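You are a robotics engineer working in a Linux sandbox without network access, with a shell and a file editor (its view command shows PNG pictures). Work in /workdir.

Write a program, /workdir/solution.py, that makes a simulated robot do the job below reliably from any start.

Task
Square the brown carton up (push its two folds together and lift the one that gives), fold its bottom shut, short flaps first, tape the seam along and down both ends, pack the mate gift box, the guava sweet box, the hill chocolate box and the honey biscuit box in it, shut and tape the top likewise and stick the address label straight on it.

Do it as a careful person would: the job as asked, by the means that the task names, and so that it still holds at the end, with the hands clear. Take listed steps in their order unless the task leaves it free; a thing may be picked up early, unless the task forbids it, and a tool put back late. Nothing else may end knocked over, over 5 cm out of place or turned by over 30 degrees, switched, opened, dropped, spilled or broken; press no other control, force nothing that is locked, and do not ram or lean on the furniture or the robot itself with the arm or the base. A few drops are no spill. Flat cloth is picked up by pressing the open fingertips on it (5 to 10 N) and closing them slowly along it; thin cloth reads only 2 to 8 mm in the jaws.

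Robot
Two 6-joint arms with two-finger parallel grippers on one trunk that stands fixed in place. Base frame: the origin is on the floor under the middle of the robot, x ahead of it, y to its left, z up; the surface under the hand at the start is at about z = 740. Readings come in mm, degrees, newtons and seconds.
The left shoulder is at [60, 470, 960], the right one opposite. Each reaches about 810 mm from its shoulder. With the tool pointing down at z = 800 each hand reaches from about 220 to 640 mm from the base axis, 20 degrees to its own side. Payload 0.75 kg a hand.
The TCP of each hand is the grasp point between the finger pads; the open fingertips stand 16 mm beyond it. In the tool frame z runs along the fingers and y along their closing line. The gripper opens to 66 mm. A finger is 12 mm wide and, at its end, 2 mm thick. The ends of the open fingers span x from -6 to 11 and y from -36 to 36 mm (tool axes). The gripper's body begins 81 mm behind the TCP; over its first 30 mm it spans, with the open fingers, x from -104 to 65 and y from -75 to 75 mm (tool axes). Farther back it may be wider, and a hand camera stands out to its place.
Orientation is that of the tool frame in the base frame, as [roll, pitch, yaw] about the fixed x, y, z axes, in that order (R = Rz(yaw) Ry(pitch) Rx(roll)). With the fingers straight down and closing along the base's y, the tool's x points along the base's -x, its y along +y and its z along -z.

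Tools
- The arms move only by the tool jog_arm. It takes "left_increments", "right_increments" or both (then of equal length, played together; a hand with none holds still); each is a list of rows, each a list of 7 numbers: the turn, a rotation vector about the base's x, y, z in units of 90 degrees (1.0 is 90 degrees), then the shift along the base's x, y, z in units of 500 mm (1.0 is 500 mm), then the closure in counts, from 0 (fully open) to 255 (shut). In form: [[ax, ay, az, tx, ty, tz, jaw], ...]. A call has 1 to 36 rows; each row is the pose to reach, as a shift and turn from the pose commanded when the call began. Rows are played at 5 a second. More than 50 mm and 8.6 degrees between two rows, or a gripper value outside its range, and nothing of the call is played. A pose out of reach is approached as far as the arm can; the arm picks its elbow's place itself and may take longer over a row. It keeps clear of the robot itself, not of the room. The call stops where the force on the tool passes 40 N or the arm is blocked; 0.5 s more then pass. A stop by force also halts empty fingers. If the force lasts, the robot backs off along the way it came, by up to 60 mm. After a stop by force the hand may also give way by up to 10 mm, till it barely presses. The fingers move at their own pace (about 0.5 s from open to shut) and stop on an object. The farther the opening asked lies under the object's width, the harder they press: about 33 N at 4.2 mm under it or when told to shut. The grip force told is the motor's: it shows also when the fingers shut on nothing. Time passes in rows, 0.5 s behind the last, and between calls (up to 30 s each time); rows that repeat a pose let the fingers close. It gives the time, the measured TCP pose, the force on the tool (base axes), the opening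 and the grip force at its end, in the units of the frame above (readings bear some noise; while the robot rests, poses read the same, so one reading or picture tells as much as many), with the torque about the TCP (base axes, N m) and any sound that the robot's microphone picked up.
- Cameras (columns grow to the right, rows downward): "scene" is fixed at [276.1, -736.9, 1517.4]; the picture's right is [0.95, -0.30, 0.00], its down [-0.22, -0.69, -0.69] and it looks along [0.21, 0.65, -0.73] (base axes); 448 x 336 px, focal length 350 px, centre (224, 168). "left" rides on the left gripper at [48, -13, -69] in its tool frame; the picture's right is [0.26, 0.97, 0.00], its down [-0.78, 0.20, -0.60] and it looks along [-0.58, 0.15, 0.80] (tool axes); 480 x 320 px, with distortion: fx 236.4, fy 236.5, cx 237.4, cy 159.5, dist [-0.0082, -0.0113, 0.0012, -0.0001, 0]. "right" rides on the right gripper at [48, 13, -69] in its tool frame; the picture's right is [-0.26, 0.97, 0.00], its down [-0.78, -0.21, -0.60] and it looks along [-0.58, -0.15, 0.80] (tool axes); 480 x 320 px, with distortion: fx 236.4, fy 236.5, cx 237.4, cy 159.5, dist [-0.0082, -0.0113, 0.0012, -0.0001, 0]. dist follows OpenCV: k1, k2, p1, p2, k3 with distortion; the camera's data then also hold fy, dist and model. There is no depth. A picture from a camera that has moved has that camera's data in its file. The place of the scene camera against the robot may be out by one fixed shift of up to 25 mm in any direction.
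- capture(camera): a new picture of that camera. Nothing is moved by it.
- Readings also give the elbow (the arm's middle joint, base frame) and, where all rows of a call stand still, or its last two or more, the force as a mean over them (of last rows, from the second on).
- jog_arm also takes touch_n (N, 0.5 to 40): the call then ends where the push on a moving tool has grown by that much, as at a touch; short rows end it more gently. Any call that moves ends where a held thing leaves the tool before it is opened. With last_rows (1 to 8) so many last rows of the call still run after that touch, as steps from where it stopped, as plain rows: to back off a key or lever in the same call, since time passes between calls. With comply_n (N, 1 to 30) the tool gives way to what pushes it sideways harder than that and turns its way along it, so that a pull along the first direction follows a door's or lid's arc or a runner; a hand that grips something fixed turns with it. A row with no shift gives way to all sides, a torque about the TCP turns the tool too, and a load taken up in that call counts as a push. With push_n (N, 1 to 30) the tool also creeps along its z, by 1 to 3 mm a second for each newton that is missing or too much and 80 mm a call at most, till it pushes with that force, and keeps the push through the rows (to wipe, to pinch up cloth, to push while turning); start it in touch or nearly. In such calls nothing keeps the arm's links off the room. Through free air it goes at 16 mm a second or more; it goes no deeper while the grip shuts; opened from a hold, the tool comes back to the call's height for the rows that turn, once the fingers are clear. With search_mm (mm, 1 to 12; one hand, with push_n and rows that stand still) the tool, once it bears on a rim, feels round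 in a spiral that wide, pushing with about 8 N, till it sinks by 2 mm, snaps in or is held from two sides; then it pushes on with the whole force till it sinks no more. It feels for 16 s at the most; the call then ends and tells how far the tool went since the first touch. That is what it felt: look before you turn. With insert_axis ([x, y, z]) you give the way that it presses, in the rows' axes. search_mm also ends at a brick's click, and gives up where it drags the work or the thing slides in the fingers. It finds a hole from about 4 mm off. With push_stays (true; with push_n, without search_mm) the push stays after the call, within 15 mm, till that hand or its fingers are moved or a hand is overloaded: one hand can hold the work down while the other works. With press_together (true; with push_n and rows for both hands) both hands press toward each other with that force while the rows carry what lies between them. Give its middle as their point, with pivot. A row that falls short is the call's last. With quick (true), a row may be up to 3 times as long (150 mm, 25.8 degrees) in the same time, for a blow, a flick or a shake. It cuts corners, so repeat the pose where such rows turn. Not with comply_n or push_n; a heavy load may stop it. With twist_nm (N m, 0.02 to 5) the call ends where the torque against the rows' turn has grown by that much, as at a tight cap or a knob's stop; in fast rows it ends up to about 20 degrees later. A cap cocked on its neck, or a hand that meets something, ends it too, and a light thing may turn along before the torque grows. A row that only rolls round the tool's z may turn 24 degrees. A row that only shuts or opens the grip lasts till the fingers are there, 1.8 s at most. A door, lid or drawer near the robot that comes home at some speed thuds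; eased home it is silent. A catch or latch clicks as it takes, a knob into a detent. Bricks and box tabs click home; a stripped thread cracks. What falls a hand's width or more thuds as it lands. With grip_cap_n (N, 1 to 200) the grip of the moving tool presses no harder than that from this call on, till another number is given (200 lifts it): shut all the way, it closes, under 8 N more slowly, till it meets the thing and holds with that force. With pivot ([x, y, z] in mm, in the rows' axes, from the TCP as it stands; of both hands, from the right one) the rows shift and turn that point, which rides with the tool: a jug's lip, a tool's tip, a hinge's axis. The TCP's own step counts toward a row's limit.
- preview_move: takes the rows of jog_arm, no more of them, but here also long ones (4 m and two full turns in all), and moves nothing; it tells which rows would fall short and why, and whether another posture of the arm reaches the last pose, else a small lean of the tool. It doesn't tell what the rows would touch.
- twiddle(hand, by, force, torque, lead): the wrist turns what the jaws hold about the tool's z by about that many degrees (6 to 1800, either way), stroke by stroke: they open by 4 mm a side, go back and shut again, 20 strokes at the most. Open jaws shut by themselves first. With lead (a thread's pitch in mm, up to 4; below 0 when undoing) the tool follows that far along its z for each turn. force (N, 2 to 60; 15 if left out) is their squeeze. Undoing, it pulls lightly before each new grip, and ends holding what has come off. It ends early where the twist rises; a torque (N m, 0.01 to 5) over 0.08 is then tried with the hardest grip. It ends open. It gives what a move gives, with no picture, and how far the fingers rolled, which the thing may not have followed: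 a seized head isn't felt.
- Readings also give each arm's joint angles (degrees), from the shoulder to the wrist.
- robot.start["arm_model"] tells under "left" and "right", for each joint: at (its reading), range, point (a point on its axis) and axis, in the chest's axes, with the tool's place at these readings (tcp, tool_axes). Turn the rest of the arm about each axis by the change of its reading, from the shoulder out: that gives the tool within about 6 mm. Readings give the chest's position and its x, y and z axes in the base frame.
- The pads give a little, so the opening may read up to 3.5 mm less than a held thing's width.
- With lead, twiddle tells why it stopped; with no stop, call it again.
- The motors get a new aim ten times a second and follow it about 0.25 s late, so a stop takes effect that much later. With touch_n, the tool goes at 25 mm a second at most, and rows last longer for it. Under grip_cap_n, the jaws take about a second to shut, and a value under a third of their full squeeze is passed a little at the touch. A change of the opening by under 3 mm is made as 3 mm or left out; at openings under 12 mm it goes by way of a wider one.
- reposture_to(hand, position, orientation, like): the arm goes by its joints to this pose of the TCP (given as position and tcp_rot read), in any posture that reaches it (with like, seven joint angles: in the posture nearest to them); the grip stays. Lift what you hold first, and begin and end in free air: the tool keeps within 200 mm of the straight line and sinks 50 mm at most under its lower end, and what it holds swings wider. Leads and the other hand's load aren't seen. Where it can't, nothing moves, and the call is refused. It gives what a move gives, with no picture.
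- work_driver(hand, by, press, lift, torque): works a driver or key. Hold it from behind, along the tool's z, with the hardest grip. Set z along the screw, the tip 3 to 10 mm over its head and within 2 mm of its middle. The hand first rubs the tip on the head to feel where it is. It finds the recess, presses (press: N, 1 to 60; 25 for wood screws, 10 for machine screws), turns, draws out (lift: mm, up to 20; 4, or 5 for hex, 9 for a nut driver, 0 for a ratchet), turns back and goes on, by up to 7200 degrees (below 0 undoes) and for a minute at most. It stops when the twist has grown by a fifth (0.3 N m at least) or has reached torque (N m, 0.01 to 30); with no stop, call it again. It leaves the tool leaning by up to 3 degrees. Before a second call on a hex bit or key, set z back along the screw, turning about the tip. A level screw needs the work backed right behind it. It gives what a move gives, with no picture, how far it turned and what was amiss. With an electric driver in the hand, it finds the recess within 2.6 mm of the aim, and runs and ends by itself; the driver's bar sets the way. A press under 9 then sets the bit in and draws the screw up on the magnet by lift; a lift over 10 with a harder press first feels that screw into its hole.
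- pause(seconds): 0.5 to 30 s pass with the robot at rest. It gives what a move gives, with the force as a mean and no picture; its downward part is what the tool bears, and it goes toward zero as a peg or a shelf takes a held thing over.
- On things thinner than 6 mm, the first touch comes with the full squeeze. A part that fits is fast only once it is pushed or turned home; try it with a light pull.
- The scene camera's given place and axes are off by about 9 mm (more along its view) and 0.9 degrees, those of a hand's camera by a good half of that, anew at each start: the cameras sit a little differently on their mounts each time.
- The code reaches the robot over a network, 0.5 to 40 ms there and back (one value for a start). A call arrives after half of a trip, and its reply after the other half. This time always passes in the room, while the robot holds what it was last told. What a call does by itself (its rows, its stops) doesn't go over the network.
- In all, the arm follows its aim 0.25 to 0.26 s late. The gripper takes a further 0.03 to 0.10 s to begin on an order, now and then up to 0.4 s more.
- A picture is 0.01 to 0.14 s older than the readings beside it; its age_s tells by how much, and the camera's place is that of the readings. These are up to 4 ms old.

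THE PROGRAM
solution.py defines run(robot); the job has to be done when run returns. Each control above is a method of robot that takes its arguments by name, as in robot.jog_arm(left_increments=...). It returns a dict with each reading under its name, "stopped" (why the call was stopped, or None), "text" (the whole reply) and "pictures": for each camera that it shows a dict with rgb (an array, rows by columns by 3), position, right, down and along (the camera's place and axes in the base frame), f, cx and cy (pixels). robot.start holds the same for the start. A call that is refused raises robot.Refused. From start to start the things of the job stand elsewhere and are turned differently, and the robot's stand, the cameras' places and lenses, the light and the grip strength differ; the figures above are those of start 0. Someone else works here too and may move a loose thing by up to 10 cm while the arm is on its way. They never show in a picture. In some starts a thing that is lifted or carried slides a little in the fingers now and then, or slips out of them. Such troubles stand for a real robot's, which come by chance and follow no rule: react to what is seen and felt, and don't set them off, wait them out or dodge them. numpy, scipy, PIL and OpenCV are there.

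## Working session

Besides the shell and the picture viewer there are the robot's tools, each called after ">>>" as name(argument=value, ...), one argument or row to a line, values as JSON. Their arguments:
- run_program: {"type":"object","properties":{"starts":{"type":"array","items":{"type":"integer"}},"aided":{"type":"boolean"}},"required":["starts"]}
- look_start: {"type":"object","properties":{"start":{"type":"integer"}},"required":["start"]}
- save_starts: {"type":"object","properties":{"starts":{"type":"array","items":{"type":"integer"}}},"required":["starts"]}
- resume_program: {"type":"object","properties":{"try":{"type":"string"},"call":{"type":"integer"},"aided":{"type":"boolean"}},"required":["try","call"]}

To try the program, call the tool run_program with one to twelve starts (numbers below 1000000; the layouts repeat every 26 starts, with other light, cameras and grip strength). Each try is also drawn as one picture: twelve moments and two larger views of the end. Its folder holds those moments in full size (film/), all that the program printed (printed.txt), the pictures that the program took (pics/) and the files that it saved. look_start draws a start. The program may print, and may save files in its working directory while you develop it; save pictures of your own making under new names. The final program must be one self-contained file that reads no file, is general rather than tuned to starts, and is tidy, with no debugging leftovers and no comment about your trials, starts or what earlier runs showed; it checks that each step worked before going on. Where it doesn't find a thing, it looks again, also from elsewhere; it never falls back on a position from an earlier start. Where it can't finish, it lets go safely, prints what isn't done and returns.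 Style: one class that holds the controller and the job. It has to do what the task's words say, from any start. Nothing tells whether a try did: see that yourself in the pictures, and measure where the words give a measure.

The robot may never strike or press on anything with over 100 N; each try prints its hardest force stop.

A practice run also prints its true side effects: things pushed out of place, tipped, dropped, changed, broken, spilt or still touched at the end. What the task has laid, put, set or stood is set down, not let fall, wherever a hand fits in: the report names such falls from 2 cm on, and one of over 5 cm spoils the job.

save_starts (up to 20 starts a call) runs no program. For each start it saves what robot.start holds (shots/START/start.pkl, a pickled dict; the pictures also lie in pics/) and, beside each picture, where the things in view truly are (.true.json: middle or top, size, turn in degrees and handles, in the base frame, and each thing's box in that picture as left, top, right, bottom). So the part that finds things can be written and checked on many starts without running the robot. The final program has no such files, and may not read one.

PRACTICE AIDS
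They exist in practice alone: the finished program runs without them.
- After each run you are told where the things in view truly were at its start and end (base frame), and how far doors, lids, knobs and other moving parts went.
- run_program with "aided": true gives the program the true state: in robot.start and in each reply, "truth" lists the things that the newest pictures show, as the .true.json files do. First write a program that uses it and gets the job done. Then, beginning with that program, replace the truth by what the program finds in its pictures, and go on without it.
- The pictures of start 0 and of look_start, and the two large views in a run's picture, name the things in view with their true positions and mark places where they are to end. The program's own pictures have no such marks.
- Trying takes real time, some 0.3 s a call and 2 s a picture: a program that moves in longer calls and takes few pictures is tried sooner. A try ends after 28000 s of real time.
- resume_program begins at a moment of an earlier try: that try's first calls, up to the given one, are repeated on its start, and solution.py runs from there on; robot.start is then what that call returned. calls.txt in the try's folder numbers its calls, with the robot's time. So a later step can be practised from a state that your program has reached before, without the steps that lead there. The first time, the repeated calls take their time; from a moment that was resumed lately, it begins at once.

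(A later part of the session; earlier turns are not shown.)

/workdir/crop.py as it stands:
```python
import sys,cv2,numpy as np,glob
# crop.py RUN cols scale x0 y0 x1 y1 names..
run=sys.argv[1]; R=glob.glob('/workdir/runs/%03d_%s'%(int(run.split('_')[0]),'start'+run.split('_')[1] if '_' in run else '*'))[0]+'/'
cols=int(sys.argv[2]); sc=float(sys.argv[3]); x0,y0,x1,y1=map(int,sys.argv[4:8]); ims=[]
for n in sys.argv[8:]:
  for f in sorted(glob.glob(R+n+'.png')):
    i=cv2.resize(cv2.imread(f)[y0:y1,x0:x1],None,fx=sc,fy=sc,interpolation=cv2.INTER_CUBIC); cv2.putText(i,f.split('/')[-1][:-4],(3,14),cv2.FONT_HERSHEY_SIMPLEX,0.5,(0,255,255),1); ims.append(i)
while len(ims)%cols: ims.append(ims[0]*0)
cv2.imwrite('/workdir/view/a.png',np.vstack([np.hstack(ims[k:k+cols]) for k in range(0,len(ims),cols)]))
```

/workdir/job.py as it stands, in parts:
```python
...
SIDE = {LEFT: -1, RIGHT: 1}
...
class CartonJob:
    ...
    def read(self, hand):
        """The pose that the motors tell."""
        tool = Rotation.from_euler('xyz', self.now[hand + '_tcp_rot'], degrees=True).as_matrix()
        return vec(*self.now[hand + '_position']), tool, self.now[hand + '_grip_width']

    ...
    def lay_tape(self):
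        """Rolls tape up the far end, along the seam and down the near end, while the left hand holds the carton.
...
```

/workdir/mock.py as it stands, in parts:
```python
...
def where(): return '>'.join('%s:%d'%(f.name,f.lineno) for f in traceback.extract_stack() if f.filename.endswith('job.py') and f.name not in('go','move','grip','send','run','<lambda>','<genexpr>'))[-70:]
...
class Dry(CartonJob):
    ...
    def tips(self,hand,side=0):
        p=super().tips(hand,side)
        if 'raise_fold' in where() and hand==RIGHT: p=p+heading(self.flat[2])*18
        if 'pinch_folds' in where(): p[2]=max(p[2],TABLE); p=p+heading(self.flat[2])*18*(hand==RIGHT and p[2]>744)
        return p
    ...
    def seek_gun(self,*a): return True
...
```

```bash
cd /workdir; cat mock.py mall.sh lg.py
```

```text
"""kinematic dry run of job.py: python3 mock.py START..."""
import sys,pickle,json,traceback,time
sys.path.insert(0,'/workdir')
from job import *
import job
np.set_printoptions(precision=0,suppress=True,linewidth=200)
def where(): return '>'.join('%s:%d'%(f.name,f.lineno) for f in traceback.extract_stack() if f.filename.endswith('job.py') and f.name not in('go','move','grip','send','run','<lambda>','<genexpr>'))[-70:]
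def truth(s):
    T={}
    for k in (s,):
        for c in ['scene','left','right']:
            for t in json.load(open(f'/workdir/shots/{k}/pics/000_{c}.true.json'))['things']: T[t['name']]=t
    return T
from scipy.spatial import cKDTree
def _box(x,y,d): return np.array(list(itertools.product(*[np.linspace(a,b,2+int((b-a)/9)) for a,b in (x,y,d)])))
_fix=np.vstack([_box((-22,22),(-78,78),(90,121)),_box((-125,-22),(-25,25),(109,156)),_box((42,65),(-22,22),(83,110)),_box((-30,30),(-30,30),(121,240))])
def dense(pose):
    F=[(x*(6+.4*min(d,57)),sd*(pose[2]/2+y*(2+.5*min(d,57))),d) for d in range(0,80,8) for x in (-1,0,1) for y in (0,1) for sd in (-1,1)]
    return (np.vstack([F,_fix])*(1,1,-1)+Z*16)@pose[1].T+pose[0]
def hands(a,b):
    A,B=dense(a),dense(b); d,i=cKDTree(A).query(B); k=d.argmin(); return d[k]-20,'left part',(A[i[k]]-a[0])@a[1],'right part',(B[k]-b[0])@b[1],'left at',a[0]
class Rob:
    class Refused(Exception): pass
    def __init__(s,n):
        s.start=pickle.load(open(f'/workdir/shots/{n}/start.pkl','rb')); s.r={k:v for k,v in s.start.items() if k!='pictures'}; s.t=0; s.calls=0; s.pics=0; s.j=None; s.seen=set()
        s.cmd={h:(vec(*s.r[h+'_position'])+Z*8,np.diag([-1.,1,-1]),66) for h in HANDS}
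    def warn(s,kind,*a):
        w=where()
        if (w,kind) not in s.seen: s.seen.add((w,kind)); print('  ',w,kind,*a)
    def put(s,h,pose,q):
        p=nudged(h,pose,q,sag(q)); s.cmd[h]=pose
        s.r[h+'_position']=p[0]; s.r[h+'_tcp_rot']=Rotation.from_matrix(p[1]).as_euler('xyz',degrees=True); s.r[h+'_grip_width']=pose[2]; s.r[h+'_joint angles']=np.insert(q,2,0)
    def out(s): s.calls+=1; return dict(s.r,stopped=None,text='heard: snap',time_s=s.t)
    def jog_arm(s,**kw):
        c0=dict(s.cmd); hs=[h for h in HANDS if h+'_increments' in kw]; n=len(kw[hs[0]+'_increments']); worst={}
        for k in range(n):
            for h in hs:
                w=np.array(kw[h+'_increments'][k]); pose=(c0[h][0]+w[3:6]*500,turn(w[:3]*90)@c0[h][1],66*(1-w[6]/255)); f=3 if kw.get('quick') else 1
                assert steps(s.cmd[h],pose,50*f,8.6*f)<=1,'row too long'
                q0=np.delete(s.r[h+'_joint angles'],2); fl=min((False,True),key=lambda f:np.abs(inverse(h,pose,f)-q0).sum()); q=inverse(h,pose,fl)
                def note(kind,v,*a):
                    if v<0 and v<worst.get(kind,(0,))[0]: worst[kind]=(round(v),)+a
                note(h+' reach',leeway(h,pose,fl)-1.5,pose[0],q); note(h+' jump',60-np.abs(q-q0).max(),q0,q)
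                s.put(h,pose,q); P=s.j.body(h,pose)
                for name,b in s.j.obstacles.items():
                    if name=='table': note(h+' table',clearance(P[8:],[b])+6,pose[0])
                    elif 'take_box' in where() and 'box' in name: pass
                    elif name!='carton' or kw.get('quick'): note(h+' '+name,clearance(P,[b])+(0 if name!='carton' else 6),pose[0])
            if norm(s.cmd[LEFT][0]-s.cmd[RIGHT][0])<400: note('hands',*hands(s.cmd[LEFT],s.cmd[RIGHT]))
        for k,v in worst.items(): s.warn(k,*v)
        s.t+=n*.2+.5; return s.out()
    def reposture_to(s,hand,position,orientation,like):
        pose=(vec(*position),Rotation.from_euler('xyz',orientation,degrees=True).as_matrix(),s.cmd[hand][2]); q=np.delete(like,2)
        if leeway(hand,pose,q[4]<0)<2: s.warn('repost reach',q)
        s.put(hand,pose,q); s.t+=4; return s.out()
    def pause(s,seconds): s.t+=seconds; return s.out()
class Dry(CartonJob):
    def look(self,hand): self.robot.pics+=1; return SimpleNamespace(hand=hand)
    def holds(self,*a): return True
    def lag(self,hand): return -heading(self.flat[2])*20 if 'pinch_folds' in where() and 'settle' not in where() else np.zeros(3)
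    def tips(self,hand,side=0):
        p=super().tips(hand,side)
        if 'raise_fold' in where() and hand==RIGHT: p=p+heading(self.flat[2])*18
        if 'pinch_folds' in where(): p[2]=max(p[2],TABLE); p=p+heading(self.flat[2])*18*(hand==RIGHT and p[2]>744)
        return p
    def cover(self,views,shape,guess,strides): return vec(*guess)
    def fit(self,views,model,guess,spread,*a,**k): return vec(*guess),np.zeros(len(guess)),1
    def seek_box(self,name,views,*a): return self.boxes.get(name)
    def seek_gun(self,*a): return True
    def seek_label(self,*a): return True
    def study(self,views):
        T=self.T
        if 'brown carton' in T: c=T['brown carton']; self.flat=vec(*(vec(*c['centre'])-122*heading(c['yaw']))[:2],c['yaw'])
        else: c=T['brown carton back wall']; self.flat=vec(*(vec(*c['centre'])-292*heading(-90))[:2],-90)
        for n,(col,size) in BOXES.items():
            t=T.get(n,dict(centre=(400,290,0),yaw=0)); self.note_box(n,SimpleNamespace(foot=vec(*t['centre'][:2],TABLE),yaw=t['yaw'],size=size))
        t=T['address label']; self.label=vec(*t['centre'][:2],t['yaw']+90)
        self.note_label()
        t=T.get('red tape gun',dict(centre=(460,self.flat[1]-540,0),yaw=15)); self.gun=vec(*t['centre'][:2],t['yaw']); self.obstacles['gun']=block((*self.gun[:2],TABLE),self.gun[2],(307,125,58))
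        x,y=self.cells[...,0],self.cells[...,1]; self.tabletop=(x>215)&(x<760)&(y<480); self.keep_free=self.body(LEFT,self.at_folds(*self.flat_spot(-90))[LEFT]); self.floor=self.tabletop&((self.cells-vec(*self.flat[:2],TABLE))@heading(self.flat[2])<0)
if __name__=='__main__':
  for n in map(int,sys.argv[1:]):
    r=Rob(n); j=Dry(r); r.j=j; j.T=truth(n); print('start',n); out=[]
    try:
        for name,step in j.steps():
            t,c=r.t,time.process_time(); step(); name=='make room' and print('   ',[(*b.foot[:2].astype(int).tolist(),int(b.yaw),j.well_placed(k,b)) for k,b in j.boxes.items()]); name[:6]=='square' and print('    flat',j.flat,round(j.flat_cost(*j.flat))); out.append('%s %.0f+%.0f'%(name.split()[0]+name.split()[-1][:3],r.t-t,time.process_time()-c))
    except Exception as e: print('  FAILED',name,repr(e),where() or traceback.format_exc()[-400:] if not isinstance(e,RuntimeError) else '')
    print('   t %.0f calls %d pics %d'%(r.t,r.calls,r.pics),'; '.join(out))
cd /workdir; seq 0 25 | xargs -P 2 -I{} sh -c 'python3 mock.py {} > /tmp/m{}.txt'
import sys,glob,re
# lg.py RUN[_START] [first call] [last call]
a=sys.argv[1].split('_'); f=glob.glob('/workdir/runs/%03d_start%s/log.txt'%(int(a[0]),a[1] if len(a)>1 else '*'))[0]
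lo=int(sys.argv[2]) if len(sys.argv)>2 else 0; hi=int(sys.argv[3]) if len(sys.argv)>3 else 10**9; n=0
Q=len(sys.argv)>4
for l in open(f):
    m=re.match(r'#(\d+)',l)
    if m: n=int(m.group(1))
    if not lo<=n<=hi: continue
    l=l.rstrip()
    if not Q: l=re.sub(r' q \[[^\]]*\]','',l)
    l=re.sub(r'(-?\d+)\.\d?(?=[ \],])',lambda m:str(round(float(m.group(0)))),l); l=re.sub(r' +',' ',l).replace('[ ','[').replace(' ]',']')
    l=re.sub(r'\S*>(\w+:\d+>\w+:\d+)',r'\1',l); l=re.sub(r'>(travel|look|follow|settle):\d+',r'>\1',l); l=re.sub(r' back wall \[[^\]]*\]','',l); l=l.replace('rows ','r').replace(' tips','').replace(',','')
    if ' look ' in l: l=l.split('>look')[0]
    print(l[:250])
```

```bash
cd /workdir; python3 - <<'E'
s=open('mock.py').read()
s=s.replace("        p=super().tips(hand,side)\n","        p=super().tips(hand,side)\n        if 'turn_over' in where(): p=p-SIDE[hand]*Y*50\n")
s=s.replace("    def seek_gun(self","    def lay_tape(self): super().lay_tape(); return True\n    def seek_gun(self")
s=s.replace("        w=where()\n        if (w,kind)","        w=where()\n        if '_gun:' in w and kind in('right gun','right table'): return\n        if (w,kind)")
open('mock.py','w').write(s)
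E
python3 mock.py 0 2>&1 | tail -20
```

```text
start 0
    [(270, 315, 75, True), (326, 167, 131, True), (375, 255, 120, True), (497, 194, -89, True)]
    flat [381. -15. -90.] 2
   trap_short_flaps:1198 hands 0 left part [ -4.  78. -74.] right part [ -22.   78. -105.] left at [285. -66. 941.]
   trap_short_flaps:1203 hands 0 left part [16. 14. -8.] right part [-28.  63. -40.] left at [306. -44. 904.]
   tape:1307>lay_tape:1290 hands 0 left part [  22.   78. -105.] right part [-6.  2. 16.] left at [370. -20. 904.]
   t 426 calls 226 pics 44 findthi 8+1; makeroo 20+0; placepla 0+0; squareup 35+2; standup 19+0; foldfla 14+0; trapfla 13+0; foldfla 12+0; tapebot 70+2; turnove 25+1; packbox 66+2; foldfla 13+0; trapfla 13+0; foldfla 12+0; tapetop 70+1; stickon 36+0
```

>>> resume_program(
  try="084_start0",
  call=123,
  aided=true,
)

```text
start 0: the program ran to its end; ended at 330 s after 127 calls; force stops 0; side effects: none; picture: runs/086_start0/film.png
truly, at the start (base frame, mm): brown carton middle [420.0, -165.0, 742.0], turned -90.0 degrees; mate gift box middle [330.0, 25.0, 760.0], turned 0.0 degrees; brown carton inside top [375.0, -165.0, 828.0], turned -90.0 degrees; guava sweet box middle [326.0, 167.0, 757.0], turned 131.0 degrees; hill chocolate box middle [481.0, 93.0, 753.0], turned -162.0 degrees; honey biscuit box middle [497.0, 194.0, 760.0], turned -89.0 degrees; address label middle [590.0, 80.0, 815.0], turned -90.0 degrees; brown carton left bottom flap middle [330.0, -130.0, 749.0], turned to 0.0 degrees (shut 90.0, open 0.0); brown carton front bottom flap middle [326.0, -165.0, 742.0], turned to 0.0 degrees (shut 90.0, open 0.0); brown carton left wall middle [420.0, -130.0, 749.0], turned to 2.0 degrees (shut 90.0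, open 0.0); label feeder middle [616.0, 80.0, 777.0], turned -90.0 degrees; brown carton back bottom flap middle [326.0, -335.0, 752.0], turned to 0.0 degrees (shut 90.0, open 0.0); brown carton left top flap middle [510.0, -130.0, 749.0], turned to 0.0 degrees (shut 90.0, open 0.0); brown carton front top flap middle [514.0, -165.0, 742.0], turned to 0.0 degrees (shut 90.0, open 0.0); brown carton back wall middle [420.0, -335.0, 752.0], turned to 178.0 degrees (shut 90.0, open 0.0); brown carton right bottom flap middle [330.0, -370.0, 745.0], turned to -0.0 degrees (shut 90.0, open 0.0)
truly, at the end (base frame, mm): brown carton middle [364.0, 61.0, 792.0], turned -5.0 degrees; hill chocolate box middle [410.0, -28.0, 800.0], turned -6.0 degrees; honey biscuit box middle [297.0, -17.0, 801.0], turned 174.0 degrees; address label middle [590.0, 80.0, 815.0], turned -90.0 degrees; brown carton front top flap middle [363.0, 60.0, 886.0], turned to 1.5 degrees (shut 90.0, open 0.0); brown carton left top flap middle [237.0, -14.0, 882.0], turned to -0.0 degrees (shut 90.0, open 0.0); brown carton back top flap middle [355.0, -108.0, 886.0], turned to 5.6 degrees (shut 90.0, open 0.0); brown carton right top flap middle [480.0, -36.0, 882.0], turned to 0.0 degrees (shut 90.0, open 0.0); brown carton left wall middle [237.0, -14.0, 792.0], turned to 87.7 degrees (shut 90.0, open 0.0); brown carton back wall middle [354.0, -112.0, 792.0], turned to 92.3 degrees (shut 90.0, open 0.0); brown carton right wall middle [480.0, -37.0, 792.0], turned to 87.7 degrees (shut 90.0, open 0.0); brown carton left bottom flap middle [281.0, -17.0, 746.0], turned to 89.9 degrees (shut 90.0, open 0.0)
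truly, parts that move: brown carton left bottom flap turns from 90 (shut) to 0 (open) degrees: 0 at the start, 0 to 90 on the way, 89.9 at the end; brown carton front bottom flap turns from 90 (shut) to 0 (open) degrees: 0 at the start, 0 to 90.3 on the way, 90.2 at the end; brown carton left wall turns from 90 (shut) to 0 (open) degrees: 2 at the start, 2 to 87.7 on the way, 87.7 at the end; brown carton back bottom flap turns from 90 (shut) to 0 (open) degrees: 0 at the start, 0 to 90.3 on the way, 90.2 at the end; brown carton left top flap turns from 90 (shut) to 0 (open) degrees: 0 at the start, 0 to 0 on the way, -0 at the end; brown carton front top flap turns from 90 (shut) to 0 (open) degrees: 0 at the start, 0 to 2.9 on the way, 1.5 at the end; brown carton back wall turns from 90 (shut) to 0 (open) degrees: 178 at the start, 92.3 to 178 on the way, 92.3 at the end; brown carton right bottom flap turns from 90 (shut) to 0 (open) degrees: -0 at the start, -0 to 90 on the way, 89.9 at the end
== step 8 tape the bottom: call 123, sim 159, wall 0
== step 9 turn it over: call 157, sim 230, wall 238
== step 10 pack the boxes: call 187, sim 256, wall 368
== end: call 250, sim 330, wall 594 {'jog_arm': 560, 'capture': 29}
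```

```bash
cd /workdir; python3 lg.py 086 131 400 | sed -e 's/ btf [-0-9]*//; s/ ftf [-0-9]*//; s/ ltf [-0-9]*//; s/ rtf [-0-9]*//; s/ [blr]w [-0-9]*//g; s/ [lr]bf [-0-9]*//g'
```

```text
#131 t176 lay_tape:1283>travel r26 | r [527 -214 1135] lag [0 0 10] F [-6 -2 -8] w 21.7
 T front [409 -12 876] 155 90 bbf 45 fbf 46 roller [-172 -57 18] tilt 87 read [-172 -62 20] 87
#132 t178 lay_tape:1284>travel r12 | l [313 -61 1002] lag [1 0 2] F [-1 4 0] w 65.7
 T front [409 -12 876] 155 90 bbf 45 fbf 46 roller [-172 -57 18] tilt 87 read [-172 -62 20] 87
#133 t180 tape:1307><genexpr>:1307>lay_tape:1285 r7 | l [312 -66 933] lag [1 4 -16] F [-1 -1 13] w 64.7
 T front [409 -12 876] 155 90 bbf 89 fbf 90 roller [-172 -58 18] tilt 87 read [-173 -63 20] 87
#134 t182 lay_tape:1286>roll:1277 r5 | r [536 -154 1056] lag [0 2 14] F [12 5 -2] w 21.7
 T front [409 -12 876] 155 90 bbf 89 fbf 90 roller [-155 -1 -61] tilt 87 read [-154 -6 -59] 87
#135 t183 lay_tape:1288>roll:1277 r5 | r [512 -148 1058] lag [-8 10 13] F [12 3 -2] w 21.7
 T front [409 -12 876] 155 90 bbf 89 fbf 90 roller [-136 -5 -60] tilt 85 read [-134 -9 -58] 86
#136 t188 lay_tape:1289>roll:1277 r21 | r [378 -78 1115] lag [-2 1 -3] F [4 5 6] w 22 ['heard: rip rip']
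 T front [409 -12 876] 155 90 bbf 90 fbf 90 roller [-78 6 12] tilt 56 read [-74 2 12] 57
#137 t192 tape:1307><genexpr>:1307>lay_tape:1290 r18 | l [382 -14 961] lag [-1 -1 3] F [1 1 2] w 55.6
 T front [409 -11 876] 155 90 bbf 90 fbf 90 roller [-76 6 11] tilt 56 read [-74 1 12] 57
#138 t194 tape:1307><genexpr>:1307>lay_tape:1291 r4 | l [383 -21 936] lag [-1 5 -19] F [1 -1 14] w 55.6
 T front [409 -13 876] 155 90 bbf 90 fbf 90 roller [-75 7 11] tilt 56 read [-73 3 12] 57
#139 t198 lay_tape:1292>roll:1277 r18 | r [165 22 1077] lag [-1 0 -1] F [2 -6 2] w 22 ['heard: rip rip rip']
 T front [409 -13 876] 155 90 bbf 90 fbf 90 roller [103 6 12] tilt 36 read [106 3 10] 37
#140 t199 lay_tape:1295>roll:1277 r4 | r [147 30 1067] lag [-3 1 -1] F [4 -8 1] w 21.7
 T front [409 -13 876] 155 90 bbf 90 fbf 90 roller [114 6 12] tilt 31 read [116 2 10] 33
#141 t200 lay_tape:1295>roll:1277 r1 | r [142 32 1067] lag [-3 1 0] F [2 -7 0] w 21.7
 T front [409 -13 876] 155 90 bbf 90 fbf 90 roller [120 8 10] tilt 32 read [121 2 10] 33
#142 t200 lay_tape:1295>roll:1277 r1 | r [132 35 1063] lag [2 1 3] F [0 -7 -4] w 21.8
 T front [409 -13 876] 155 90 bbf 90 fbf 90 roller [131 6 5] tilt 32 read [133 1 4] 34
#143 t201 lay_tape:1295>roll:1277 r1 | r [130 37 1057] lag [0 0 9] F [2 -8 -5] w 21.7
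 T front [409 -13 876] 155 90 bbf 90 fbf 90 roller [137 3 -5] tilt 34 read [138 -1 -4] 34
#144 t204 lay_tape:1298>roll:1277 r11 | r [132 31 1005] lag [14 -1 8] F [-4 2 -1] w 21.8
 T front [409 -13 876] 155 90 bbf 90 fbf 90 roller [136 2 -62] tilt 36 read [131 -2 -55] 34
#145 t206 lay_tape:1300>roll:1277 r10 | r [171 18 1044] lag [2 0 12] F [-1 1 -9] w 21.8
 T front [409 -13 876] 155 90 bbf 90 fbf 90 roller [152 1 -60] tilt 56 read [145 -2 -55] 54
#146 t210 lay_tape:1301>roll:1277 r14 | r [108 -62 1164] lag [3 -2 10] F [-1 7 -1] w 22 ['heard: snap']
 T front [409 -13 876] 155 90 bbf 90 fbf 90 roller [189 -96 56] tilt 61 read [181 -101 60] 58
#147 t211 tape:1307><genexpr>:1307>lay_tape:1302 r3 | l [382 -14 975] lag [-1 -2 4] F [1 -1 -4] w 55.6
 T front [409 -12 876] 155 90 bbf 90 fbf 90 roller [187 -99 56] tilt 60 read [180 -104 60] 58
#148 t219 put_gun:1258>travel r35 | r [399 -629 920] lag [4 -1 6] F [0 2 -1] w 21.7
 T front [409 -12 876] 155 90 bbf 90 fbf 90 roller [-424 -401 -52] tilt 21 read [-421 -398 -49] 19
#149 t220 tape:1308>put_gun:1259 r4 | r [399 -629 826] lag [4 -1 5] F [1 -1 -1] w 21.7
 T front [409 -12 876] 155 90 bbf 90 fbf 90 roller [-424 -402 -145] tilt 21 read [-421 -398 -141] 19
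#150 t222 tape:1308>put_gun:1260 r8 | r [401 -632 755] lag [2 2 1] F [-4 2 7] w 21.7
 T front [409 -12 876] 155 90 bbf 90 fbf 90 roller [-430 -396 -160] tilt -0 read [-426 -401 -210] 18
#151 t223 tape:1308>put_gun:1261 r1 | r [402 -632 754] lag [1 2 2] F [-2 2 4] w 55.6
 T front [409 -12 876] 155 90 bbf 90 fbf 90 roller [-430 -396 -160] tilt 0 read [-427 -401 -212] 18
#152 t224 tape:1308>put_gun:1263 r5 | r [402 -631 863] lag [2 1 3] F [-1 0 -4] w 55.6
 T front [409 -12 876] 155 90 bbf 90 fbf 90
#153 t228 tape:1308>travel r15 | r [502 -237 988] lag [0 -1 2] F [-10 -4 -2] w 65.7
 T front [409 -12 876] 155 90 bbf 90 fbf 90
 P154 front [409 -12 876] 155 90 bbf 90 fbf 90
#155 t230 overview:928>travel r5 | l [326 189 1114] lag [0 0 4] F [7 -4 2] w 66 | r [328 -334 1110] lag [-1 -1 1] F [6 2 2] w 65.7
 T front [409 -12 876] 155 90 bbf 90 fbf 90
#156 look left overview:929
#157 look right overview:929
 fit see_boxes:734>seek_box:720 [375 255 740 120] -> [375 255 740 120] sd [20 20 2 10] agree 0.00
 fit see_boxes:734>seek_box:720 [615 210 740 0] -> [621 214 740 2] sd [2 1 2 1] agree 1.00
 fit see_boxes:734>seek_box:720 [300 165 740 90] -> [300 165 740 90] sd [20 20 2 10] agree 0.00
 fit see_boxes:734>seek_box:720 [497 196 740 91] -> [497 200 741 91] sd [1 0 1 1] agree 1.00
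 fit see_carton:1132>find_card:942 [362 -88 65 0 90 90 90 90] -> [370 -86 65 -1 90 90 87 90] sd [1 1 0 0 8 8 2 3] agree 0.69
 fit see_carton:1132>find_card:942 [370 -88 65 0 90 90 90 90] -> [370 -86 65 -1 90 90 87 90] sd [1 1 0 0 8 8 2 3] agree 0.69
== step 9 turn it over: call 157 sim 230 wall 238
#158 t233 turn_over:1330>travel r12 | l [434 53 903] lag [1 -1 2] F [-8 4 1] w 66 | r [304 -225 902] lag [1 1 3] F [1 0 2] w 65.7
 T front [409 -12 876] 155 90 bbf 90 fbf 90
#159 t234 turn_over:1331 r4 | l [415 13 855] lag [2 -1 3] F [-7 5 2] w 66 | r [322 -186 856] lag [1 1 2] F [-2 -2 4] w 65.7
 P160 front [409 -12 876] 155 90 bbf 90 fbf 90
#161 t236 turn_over:1332 r3 | l [409 -2 855] lag [-8 -8 4] F [-6 8 2] w 66 | r [330 -174 855] lag [1 6 5] F [-5 -8 3] w 65.7
 P162 front [411 -11 876] 154 90 bbf 90 fbf 90
#163 t237 turn_over:1335 r4 | l [410 -1 856] lag [-51 -39 7] F [4 20 -1] w 66 | r [331 -172 856] lag [2 15 15] F [-11 -18 -2] w 65.7
 P164 front [411 -9 876] 154 90 bbf 90 fbf 90
#165 t238 turn_over:1335 r3 | l [411 -1 885] lag [-52 -39 9] F [15 10 -4] w 66 | r [332 -171 888] lag [-1 13 13] F [-4 -13 -5] w 65.7
 P166 front [412 -8 876] 154 90 bbf 90 fbf 90
#167 t240 turn_over:1335 r6 | l [386 34 946] lag [-33 -27 8] F [7 13 -4] w 66 | r [367 -150 946] lag [-15 17 8] F [-6 -18 1] w 65.7
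 P168 front [401 28 908] 175 91 bbf 90 fbf 90
#169 t242 turn_over:1335 r8 | l [384 30 947] lag [-31 -25 6] F [-4 17 1] w 66 | r [368 -150 948] lag [-16 18 4] F [-6 -16 2] w 65.7
 P170 front [422 23 929] 175 90 bbf 90 fbf 90
#171 t244 turn_over:1335 r8 | l [384 30 947] lag [-32 -24 6] F [2 16 0] w 66 | r [370 -150 948] lag [-18 18 4] F [-1 -17 0] w 65.7
 P172 front [426 23 961] -166 90 bbf 90 fbf 90
#173 t246 turn_over:1335 r8 | l [383 30 946] lag [-31 -24 6] F [0 19 1] w 66 | r [370 -150 948] lag [-18 18 4] F [-4 -18 2] w 65.7
 P174 front [404 25 984] -6 90 bbf 90 fbf 90
#175 t248 turn_over:1335 r8 | l [382 30 947] lag [-30 -24 8] F [8 10 -4] w 66 | r [369 -152 948] lag [-17 19 6] F [4 -13 -5] w 65.7
 P176 front [371 26 987] -5 91 bbf 90 fbf 90
#177 t250 turn_over:1335 r8 | l [366 64 842] lag [-22 -21 6] F [3 13 4] w 66 | r [356 -118 844] lag [-17 21 6] F [-5 -21 8] w 66 ['heard: thud']
 P178 front [363 59 792] -6 90 bbf 90 fbf 90
#179 t252 turn_over:1335 r2 | l [367 67 810] lag [-23 -25 10] F [-2 19 5] w 66 | r [352 -116 811] lag [-12 19 10] F [-6 -18 3] w 65.7
 P180 front [363 62 792] -5 90 bbf 90 fbf 90
#181 t253 turn_over:1338 r5 | l [370 88 811] lag [0 -1 3] F [6 -4 -5] w 66 | r [349 -138 812] lag [1 1 2] F [3 2 -4] w 65.7
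 P182 front [364 61 792] -5 90 bbf 90 fbf 90
#183 t254 turn_over:1339 r4 | l [375 136 897] lag [0 1 3] F [5 -3 -3] w 66 | r [347 -188 898] lag [-1 0 2] F [3 2 -3] w 65.7
 P184 front [364 61 792] -5 90 bbf 90 fbf 90
#185 t256 overview:928>travel r6 | l [327 189 1114] lag [-1 0 4] F [0 1 -3] w 66 | r [328 -336 1110] lag [0 1 2] F [0 0 -3] w 65.7
 T front [364 61 792] -5 90 fbf 90
#186 look left overview:929
#187 look right overview:929
 fit see_boxes:734>seek_box:720 [375 255 740 120] -> [375 255 740 120] sd [20 20 2 10] agree 0.00
 fit see_boxes:734>seek_box:720 [615 210 740 0] -> [621 214 740 1] sd [2 1 2 1] agree 1.00
 fit see_boxes:734>seek_box:720 [300 165 740 90] -> [300 165 740 90] sd [20 20 2 10] agree 0.00
 fit see_boxes:734>seek_box:720 [497 196 740 91] -> [497 199 741 92] sd [1 0 1 1] agree 1.00
 fit see_carton:1132>find_card:942 [344 -25 89 0 0 0 0 0] -> [357 -22 84 3 -8 0 0 7] sd [1 1 1 1 2 1 2 1] agree 0.57
 fit see_carton:1132>find_card:942 [360 -25 85 0 0 0 0 0] -> [358 -22 84 3 7 0 0 7] sd [1 1 1 1 1 1 2 1] agree 0.56
== step 10 pack the boxes: call 187 sim 256 wall 368
#188 t259 take_box:851>travel r6 | l [543 225 839] lag [0 -2 2] F [1 0 3] w 65.7
 T front [364 61 792] -5 90 bbf 90
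#189 look left take_box:852
 fit take_box:852>seek_box:720 [615 210 740 0] -> [620 208 740 0] sd [1 0 1 0] agree 0.87
#190 t260 pack_box:1359>take_box:862 r3 | l [600 214 790] lag [2 0 3] F [-8 3 1] w 65.7
 T front [364 61 792] -5 90
#191 t261 take_box:863>settle r1 | l [603 212 792] lag [-1 1 1] F [-2 1 0] w 65.7
 T front [364 61 792] -5 90
#192 t262 pack_box:1359>take_box:864 r3 | l [620 208 762] lag [0 0 0] F [-9 4 2] w 65.7
 T front [364 61 792] -5 90
#193 t263 pack_box:1359>take_box:866 r1 | l [621 208 762] lag [-1 0 0] F [-5 2 2] w 56.8
 T front [364 61 792] -5 90
#194 t266 pack_box:1364>travel r13 | l [408 -28 968] lag [1 1 4] F [-4 9 -2] w 56.6
 T front [364 61 792] -5 90
#195 t268 pack:1375><genexpr>:1375>pack_box:1366 r6 | l [407 -27 859] lag [2 0 3] F [1 0 1] w 56.6
 P196 front [364 61 792] -5 90
#197 t268 pack_box:1367>settle r1 | l [408 -28 858] lag [1 0 4] F [4 -9 -2] w 56.6
 T front [364 61 792] -5 90
#198 t269 pack_box:1367>settle r1 | l [408 -26 858] lag [1 -1 4] F [1 -2 -5] w 56.6
 T front [364 61 792] -5 90
#199 t272 pack:1375><genexpr>:1375>pack_box:1368 r8 | l [410 -26 769] lag [-1 -1 -3] F [0 1 3] w 54.9
 P200 front [364 61 792] -5 90
#201 t273 pack_box:1369>put_box:886 r1 | l [410 -27 768] lag [-1 -1 -2] F [0 -1 2] w 65.9
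 T front [364 61 792] -5 90
#202 t275 pack:1375><genexpr>:1375>pack_box:1370 r9 | l [412 -27 974] lag [-3 0 -2] F [-2 4 -3] w 65.9
 P203 front [364 61 792] -5 90
#204 t277 take_box:851>travel r8 | l [298 167 860] lag [2 -1 2] F [0 -1 2] w 65.9
 T front [364 61 792] -5 90
#205 look left take_box:852
 fit take_box:852>seek_box:720 [300 165 740 90] -> [300 164 742 90] sd [0 0 1 0] agree 1.00
#206 t278 pack_box:1359>take_box:862 r3 | l [299 184 791] lag [2 0 1] F [-1 -2 2] w 65.9
 T front [364 61 792] -5 90
#207 t280 pack_box:1359>take_box:864 r3 | l [299 183 755] lag [1 -1 1] F [1 -1 3] w 65.9
 T front [364 61 792] -5 90
#208 t281 pack_box:1359>take_box:866 r1 | l [299 183 754] lag [2 -2 2] F [0 0 3] w 53.2
 T front [364 61 792] -5 90
#209 t284 pack_box:1364>travel r14 | l [315 -22 961] lag [0 1 6] F [-6 10 -5] w 53.2
 T front [364 61 792] -5 90
#210 t286 pack:1375><genexpr>:1375>pack_box:1366 r6 | l [315 -17 851] lag [1 -1 5] F [-6 11 -3] w 53.2
 P211 front [364 61 792] -5 90
#212 t287 pack_box:1367>settle r1 | l [314 -19 855] lag [2 1 1] F [0 -1 -6] w 53.2
 T front [364 61 792] -5 90
#213 t289 pack:1375><genexpr>:1375>pack_box:1368 r8 | l [313 -19 761] lag [2 1 -1] F [-1 0 3] w 53.2
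 P214 front [364 61 792] -5 90
#215 t290 pack_box:1369>put_box:886 r1 | l [314 -20 761] lag [2 1 -1] F [-1 3 0] w 66.0
 T front [364 61 792] -5 90
#216 t293 pack:1375><genexpr>:1375>pack_box:1370 r9 | l [315 -22 969] lag [0 0 -2] F [0 -1 -3] w 66.0
 P217 front [364 61 792] -5 90
#218 t295 take_box:851>travel r9 | l [339 318 826] lag [0 -1 2] F [5 -2 -3] w 66.0
 T front [364 61 792] -5 90
#219 look left take_box:852
 fit take_box:852>seek_box:720 [375 255 740 120] -> [374 257 737 120] sd [0 1 1 0] agree 0.79
 fit take_box:852>seek_box:720 [364 272 740 120] -> [374 257 737 120] sd [0 1 1 1] agree 0.79
 fit take_box:852>seek_box:720 [352 288 740 120] -> [345 290 739 122] sd [1 2 1 0] agree 0.57
#220 t296 pack_box:1359>take_box:862 r3 | l [363 274 778] lag [1 -1 1] F [-3 2 2] w 66.0
 T front [364 61 792] -5 90 fbf 90
#221 t298 pack_box:1359>take_box:864 r3 | l [373 259 747] lag [1 -2 1] F [-2 3 3] w 66.0
 T front [364 61 792] -5 90 fbf 90
#222 t299 pack_box:1359>take_box:866 r1 | l [375 257 746] lag [-1 0 2] F [-3 2 3] w 47.6
 T front [364 61 792] -5 90 fbf 90
#223 t303 pack_box:1364>travel r15 | l [408 -28 954] lag [1 1 4] F [-5 11 -3] w 47.6
 T front [364 61 792] -5 90 fbf 90
#224 t305 pack:1375><genexpr>:1375>pack_box:1366 r6 | l [406 -28 844] lag [3 1 4] F [1 -1 2] w 47.6
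 P225 front [364 61 792] -5 90 fbf 90
#226 t306 pack_box:1367>settle r1 | l [408 -26 844] lag [0 -1 4] F [6 -12 -2] w 47.6
 T front [364 61 792] -5 90 fbf 90
#227 t306 pack_box:1367>settle r1 | l [410 -25 848] lag [-1 -2 0] F [0 -1 -5] w 47.6
 T front [364 61 792] -5 90 fbf 90
#228 t308 pack:1375><genexpr>:1375>pack_box:1368 r6 | l [410 -27 796] lag [-1 0 -4] F [0 -1 0] w 47.6
 P229 front [364 61 792] -5 90 fbf 90
#230 t309 pack_box:1369>put_box:886 r1 | l [410 -27 795] lag [-1 0 -3] F [-1 2 2] w 65.7
 T front [364 61 792] -5 90 fbf 90
#231 t311 pack:1375><genexpr>:1375>pack_box:1370 r7 | l [411 -28 961] lag [-2 0 -3] F [-1 -1 -4] w 65.7
 P232 front [364 61 792] -5 90 fbf 90
#233 t313 take_box:851>travel r9 | l [497 199 868] lag [0 -1 0] F [0 0 2] w 65.7
 T front [364 61 792] -5 90 fbf 90
#234 look left take_box:852
 fit take_box:852>seek_box:720 [497 196 740 91] -> [497 197 743 91] sd [0 0 1 0] agree 1.00
#235 t314 pack_box:1359>take_box:862 r3 | l [496 216 797] lag [1 1 1] F [0 -1 2] w 65.7
 T front [364 61 792] -5 90
#236 t316 pack_box:1359>take_box:864 r3 | l [497 215 761] lag [0 0 1] F [2 -1 2] w 65.7
 T front [364 61 792] -5 90
#237 t317 pack_box:1359>take_box:866 r1 | l [495 216 758] lag [2 -1 4] F [-1 1 2] w 52.8
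 T front [364 61 792] -5 90
#238 t320 pack_box:1364>travel r15 | l [314 -22 967] lag [1 0 5] F [-7 10 -2] w 52.6
 T front [364 61 792] -5 90
#239 t322 pack:1375><genexpr>:1375>pack_box:1366 r6 | l [314 -18 859] lag [1 0 3] F [-6 11 -2] w 52.6
 P240 front [364 61 792] -5 90
#241 t323 pack_box:1367>settle r1 | l [315 -19 860] lag [1 0 2] F [7 -13 -2] w 52.6
 T front [364 61 792] -5 90
#242 t324 pack_box:1367>settle r1 | l [315 -18 862] lag [0 0 0] F [6 -11 -3] w 52.6
 T front [364 61 792] -5 90
#243 t325 pack:1375><genexpr>:1375>pack_box:1368 r6 | l [316 -18 803] lag [-1 0 -3] F [0 -2 1] w 52.6
 P244 front [364 61 792] -5 90
#245 t326 pack_box:1369>put_box:886 r1 | l [316 -18 801] lag [0 -1 -1] F [0 -2 2] w 65.7
 T front [364 61 792] -5 90
#246 t328 pack:1375><genexpr>:1375>pack_box:1370 r8 | l [316 -21 975] lag [-1 -1 -3] F [-1 0 -3] w 65.7
 P247 front [364 61 792] -5 90
#248 t330 overview:928>travel r5 | l [326 188 1114] lag [0 0 3] F [5 -3 2] w 66 | r [328 -337 1114] lag [0 2 -3] F [0 0 1] w 65.7
 T front [364 61 792] -5 90
#249 look left overview:929
#250 look right overview:929
 fit see_carton:1132>find_card:942 [349 -22 84 3 -8 0 0 7] -> [357 -23 86 3 -5 0 3 7] sd [1 1 0 1 4 1 1 1] agree 0.64
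 fit see_carton:1132>find_card:942 [357 -22 84 3 -8 0 0 7] -> [357 -23 86 3 -5 0 3 6] sd [1 1 0 1 4 1 1 1] agree 0.63
== end: call 250 sim 330 wall 594 {'jog_arm': 560 'capture': 29}
```

```bash
cd /workdir; cut -c1-330 runs/062*/printed.txt | head -60; grep -n "def sq" -A8 dev.py; python3 crop.py 086 4 2 80 0 320 240 p160 p164 p166 p168 p170 p172 p174 p176 p178 p180 p203 p247
```

```text
#193 start back [378.0, 42.0, 876.0] None None bbf 90 btf 0 bw 89 fbf 90 ltf -0 rbf 93 rtf 0
[389.  -43.8 850. ] [-0.1  1.   0. ]
#195 repost l p [370.2 118.1 912.4] e [-2.3 -0.8 -4.4] [ 0.6 -0.2 -0.5] F [ 0.9 -1.6  1.7] w 66.0 q [ 30  18 122 100  48  44]
#196 repost r p [ 401.4 -209.5  909.3] e [-4.1 -3.1 -7.5] [-1.2  1.3 -0.2] F [-5.  -1.1  1.9] w 50.8 q [ 13  22 116  76  67  49]
#197  l p [373.   95.4 848.2] e [-2.6  6.3 -8.6] [1.  1.2 0.5] F [-4.1  3.8  2.8] w 66.0 q [ 34  29 119 110  48  34]
#197  r p [ 398.4 -180.1  850.2] e [-4.  -3.5 -6.6] [-0.7  1.3 -0.1] F [-3.9 -1.4  2.9] w 65.8 q [ 17  31 115  84  63  39]
#198 near back [378.0, 42.0, 876.0] None None bbf 90 btf 0 bw 89 fbf 90 lbf 90 lw 91 rbf 93 rtf 0
#199  l p [390.2  67.  837.1] e [  9.8  25.7 -19.7] [2.7 1.1 2.2] F [-7.9 21.4  2.4] w 66.0 q [ 37  33 113 112  43  37]
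#199  r p [ 409.4 -156.7  844.3] e [ 11.8 -27.9 -12.5] [-1.9  0.4 -2.2] F [ -4.4 -19.1   2.6] w 65.8 q [ 21  33 112  87  59  41]
#200 sq back [382.0, 38.0, 876.0] None None bbf 90 btf 0 bw 89 fbf 90 lbf 90 lw 91 rbf 93 rtf 0 rw 91
#201  l p [402.   53.3 917.4] e [ 19.4  27.  -35.9] [3.6 2.1 3.3] F [-0.1 16.6 -8.5] w 66.0 q [ 33  31 105 101  58  48]
#201  r p [ 384.1 -168.3  941.2] e [ 16.7 -22.  -12.1] [-1.3  1.2 -3.3] F [  3.4 -15.9  -0.9] w 65.5 q [ 20  16 128 106  63  36]
#202 0 back [386.0, 22.0, 889.0] None None bbf 90 btf 0 bw 89 fbf 90 lbf 90 ltf -0 lw 91 rbf 93
#203  l p [407.9  53.6 938.4] e [ 25.3  26.9 -11.6] [1.4 1.7 3.9] F [-4.  18.6  3.2] w 65.8 q [ 32  35 105 114  70  -7]
#203  r p [ 381.1 -167.   941.6] e [ 13.7 -20.3  -8.4] [-0.6  1.9 -3.5] F [ -5.2 -17.4   2.7] w 65.8 q [ 20  23 130 115  77 -19]
#204 -45 back [404.0, 25.0, 920.0] None None bbf 90 btf 0 bw 89 fbf 90 rbf 93 rtf 0 rw 91
#205  l p [410.2  54.2 936.8] e [ 27.6  27.5 -13.2] [1.4 1.9 4.2] F [-3.2 19.7  1.1] w 65.5 q [ 32  35 105 114  70 -52]
#205  r p [ 382.  -167.4  942.1] e [ 14.6 -20.7  -7.9] [-0.6  1.9 -3.5] F [ -4.2 -18.1   1.4] w 65.8 q [ 20  23 129 115  77 -64]
#206 -90 back [412.0, 26.0, 931.0] None None bbf 90 btf 0 bw 89 fbf 90 rbf 91 rtf 0 rw 91
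#207  l p [411.   55.1 935.6] e [ 28.4  28.4 -14.4] [1.7 2.1 4.2] F [-0.3 18.6 -0.1] w 65.5 q [ 31  35 105 113  70 -97]
#207  r p [ 380.9 -167.2  941.8] e [ 13.5 -20.5  -8.2] [-0.7  1.6 -3.1] F [ -3.9 -19.1   1.7] w 66.0 q [  20   23  129  115   77 -109]
#208 -135 front [398.0, -145.0, 944.0] 178.0 89 bbf 90 btf 0 bw 89 fbf 90 ftf 0 ltf 1 rtf 0 rw 91
#209  l p [410.7  56.5 923.8] e [ 28.1  30.2 -29.5] [2.9 2.7 4.3] F [ 5.2 13.3 -6.2] w 65.8 q [  32   31  104  101   58 -131]
#209  r p [ 373.3 -161.   937.7] e [  5.9 -14.7 -15.6] [-1.3  1.9 -1.6] F [ -0.6 -12.8  -3.2] w 66.0 q [  22   17  128  105   63 -144]
#210 -180 front [383.0, -140.0, 946.0] 176.0 95 bbf 90 btf 0 bw 89 fbf 90 ftf 0 lw 91 rbf 90 rtf 0 rw 91
#211  l p [401.8  53.  821.1] e [ 19.3  27.5 -14.9] [1.9 1.  3.1] F [-3.  16.7  3.9] w 66.0 q [  34   42  102  101   52 -140]
#211  r p [ 372.7 -164.4  825.5] e [  5.2 -18.9 -10.5] [-1.6  1.  -2.2] F [ -5.1 -15.2   3.3] w 65.8 q [  23   31  127  109   57 -157]
#212 -180 front [375.0, -145.0, 793.0] 174.0 90 bbf 90 btf 1 bw 89 fbf 90 ftf 1 ltf 1 lw 91 rtf -0 rw 91
#213  l p [401.   52.6 806.3] e [ 18.5  27.1 -11.7] [2.  1.  2.9] F [-4.7 19.4  9.6] w 66.0 q [  34   44  102  102   53 -142]
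#213  r p [ 371.5 -164.9  806. ] e [  4.  -19.4 -12. ] [-2.1  1.2 -2. ] F [ -4.6 -15.7   3.9] w 65.8 q [  23   35  126  110   58 -160]
#214 -180 front [374.0, -146.0, 792.0] 174.0 90 bbf 90 btf 1 bw 89 fbf 90 ftf 1 ltf 1 lw 91 rtf -0 rw 91
#215  l p [381.   69.3 808.9] e [-5.7 -4.  -9.1] [ 0.6  1.2 -0.4] F [ 4.5 -4.5  0.2] w 66.0 q [  33   42  106  101   57 -145]
#215  r p [ 359.5 -193.1  807.4] e [ -3.8   0.2 -10.6] [-0.8  1.4 -0.1] F [ 3.4  2.4 -6.2] w 65.8 q [  18   34  130  106   62 -162]
#216 free front [373.0, -148.0, 792.0] 174.0 90 bbf 90 btf 1 bw 89 fbf 90 ftf 1 ltf 1 lw 91 rtf -0 rw 91
230:def sq(h,c,n,phi,tau,gap=0,cam=1):
231-    """both fingertips across a long wall, turned by phi about n"""
232-    o=-SIDE[h]*n; a=rv(n*phi)@Z; t=np.radians(tau)
233-    R=frame(-o*np.cos(t)-a*np.sin(t),x=cam*a)
234-    return c+(89+gap)*o-R@A(0,0,16),R,0
235-def straddle(c,out,side,u,z,th,s=65,gam=12,w=66):
236-    """open jaws astride a long flap; the inner fingertip u from its hinge and z above it; leaning inward by th"""
237-    t,g=np.radians([th,gam]); y=out*np.cos(t)+Z*np.sin(t); up=Z*np.cos(t)-out*np.sin(t)
238-    zz=-up*np.cos(g)-side*np.sin(g); R=frame(zz,x=-side*np.cos(g)+up*np.sin(g))
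```

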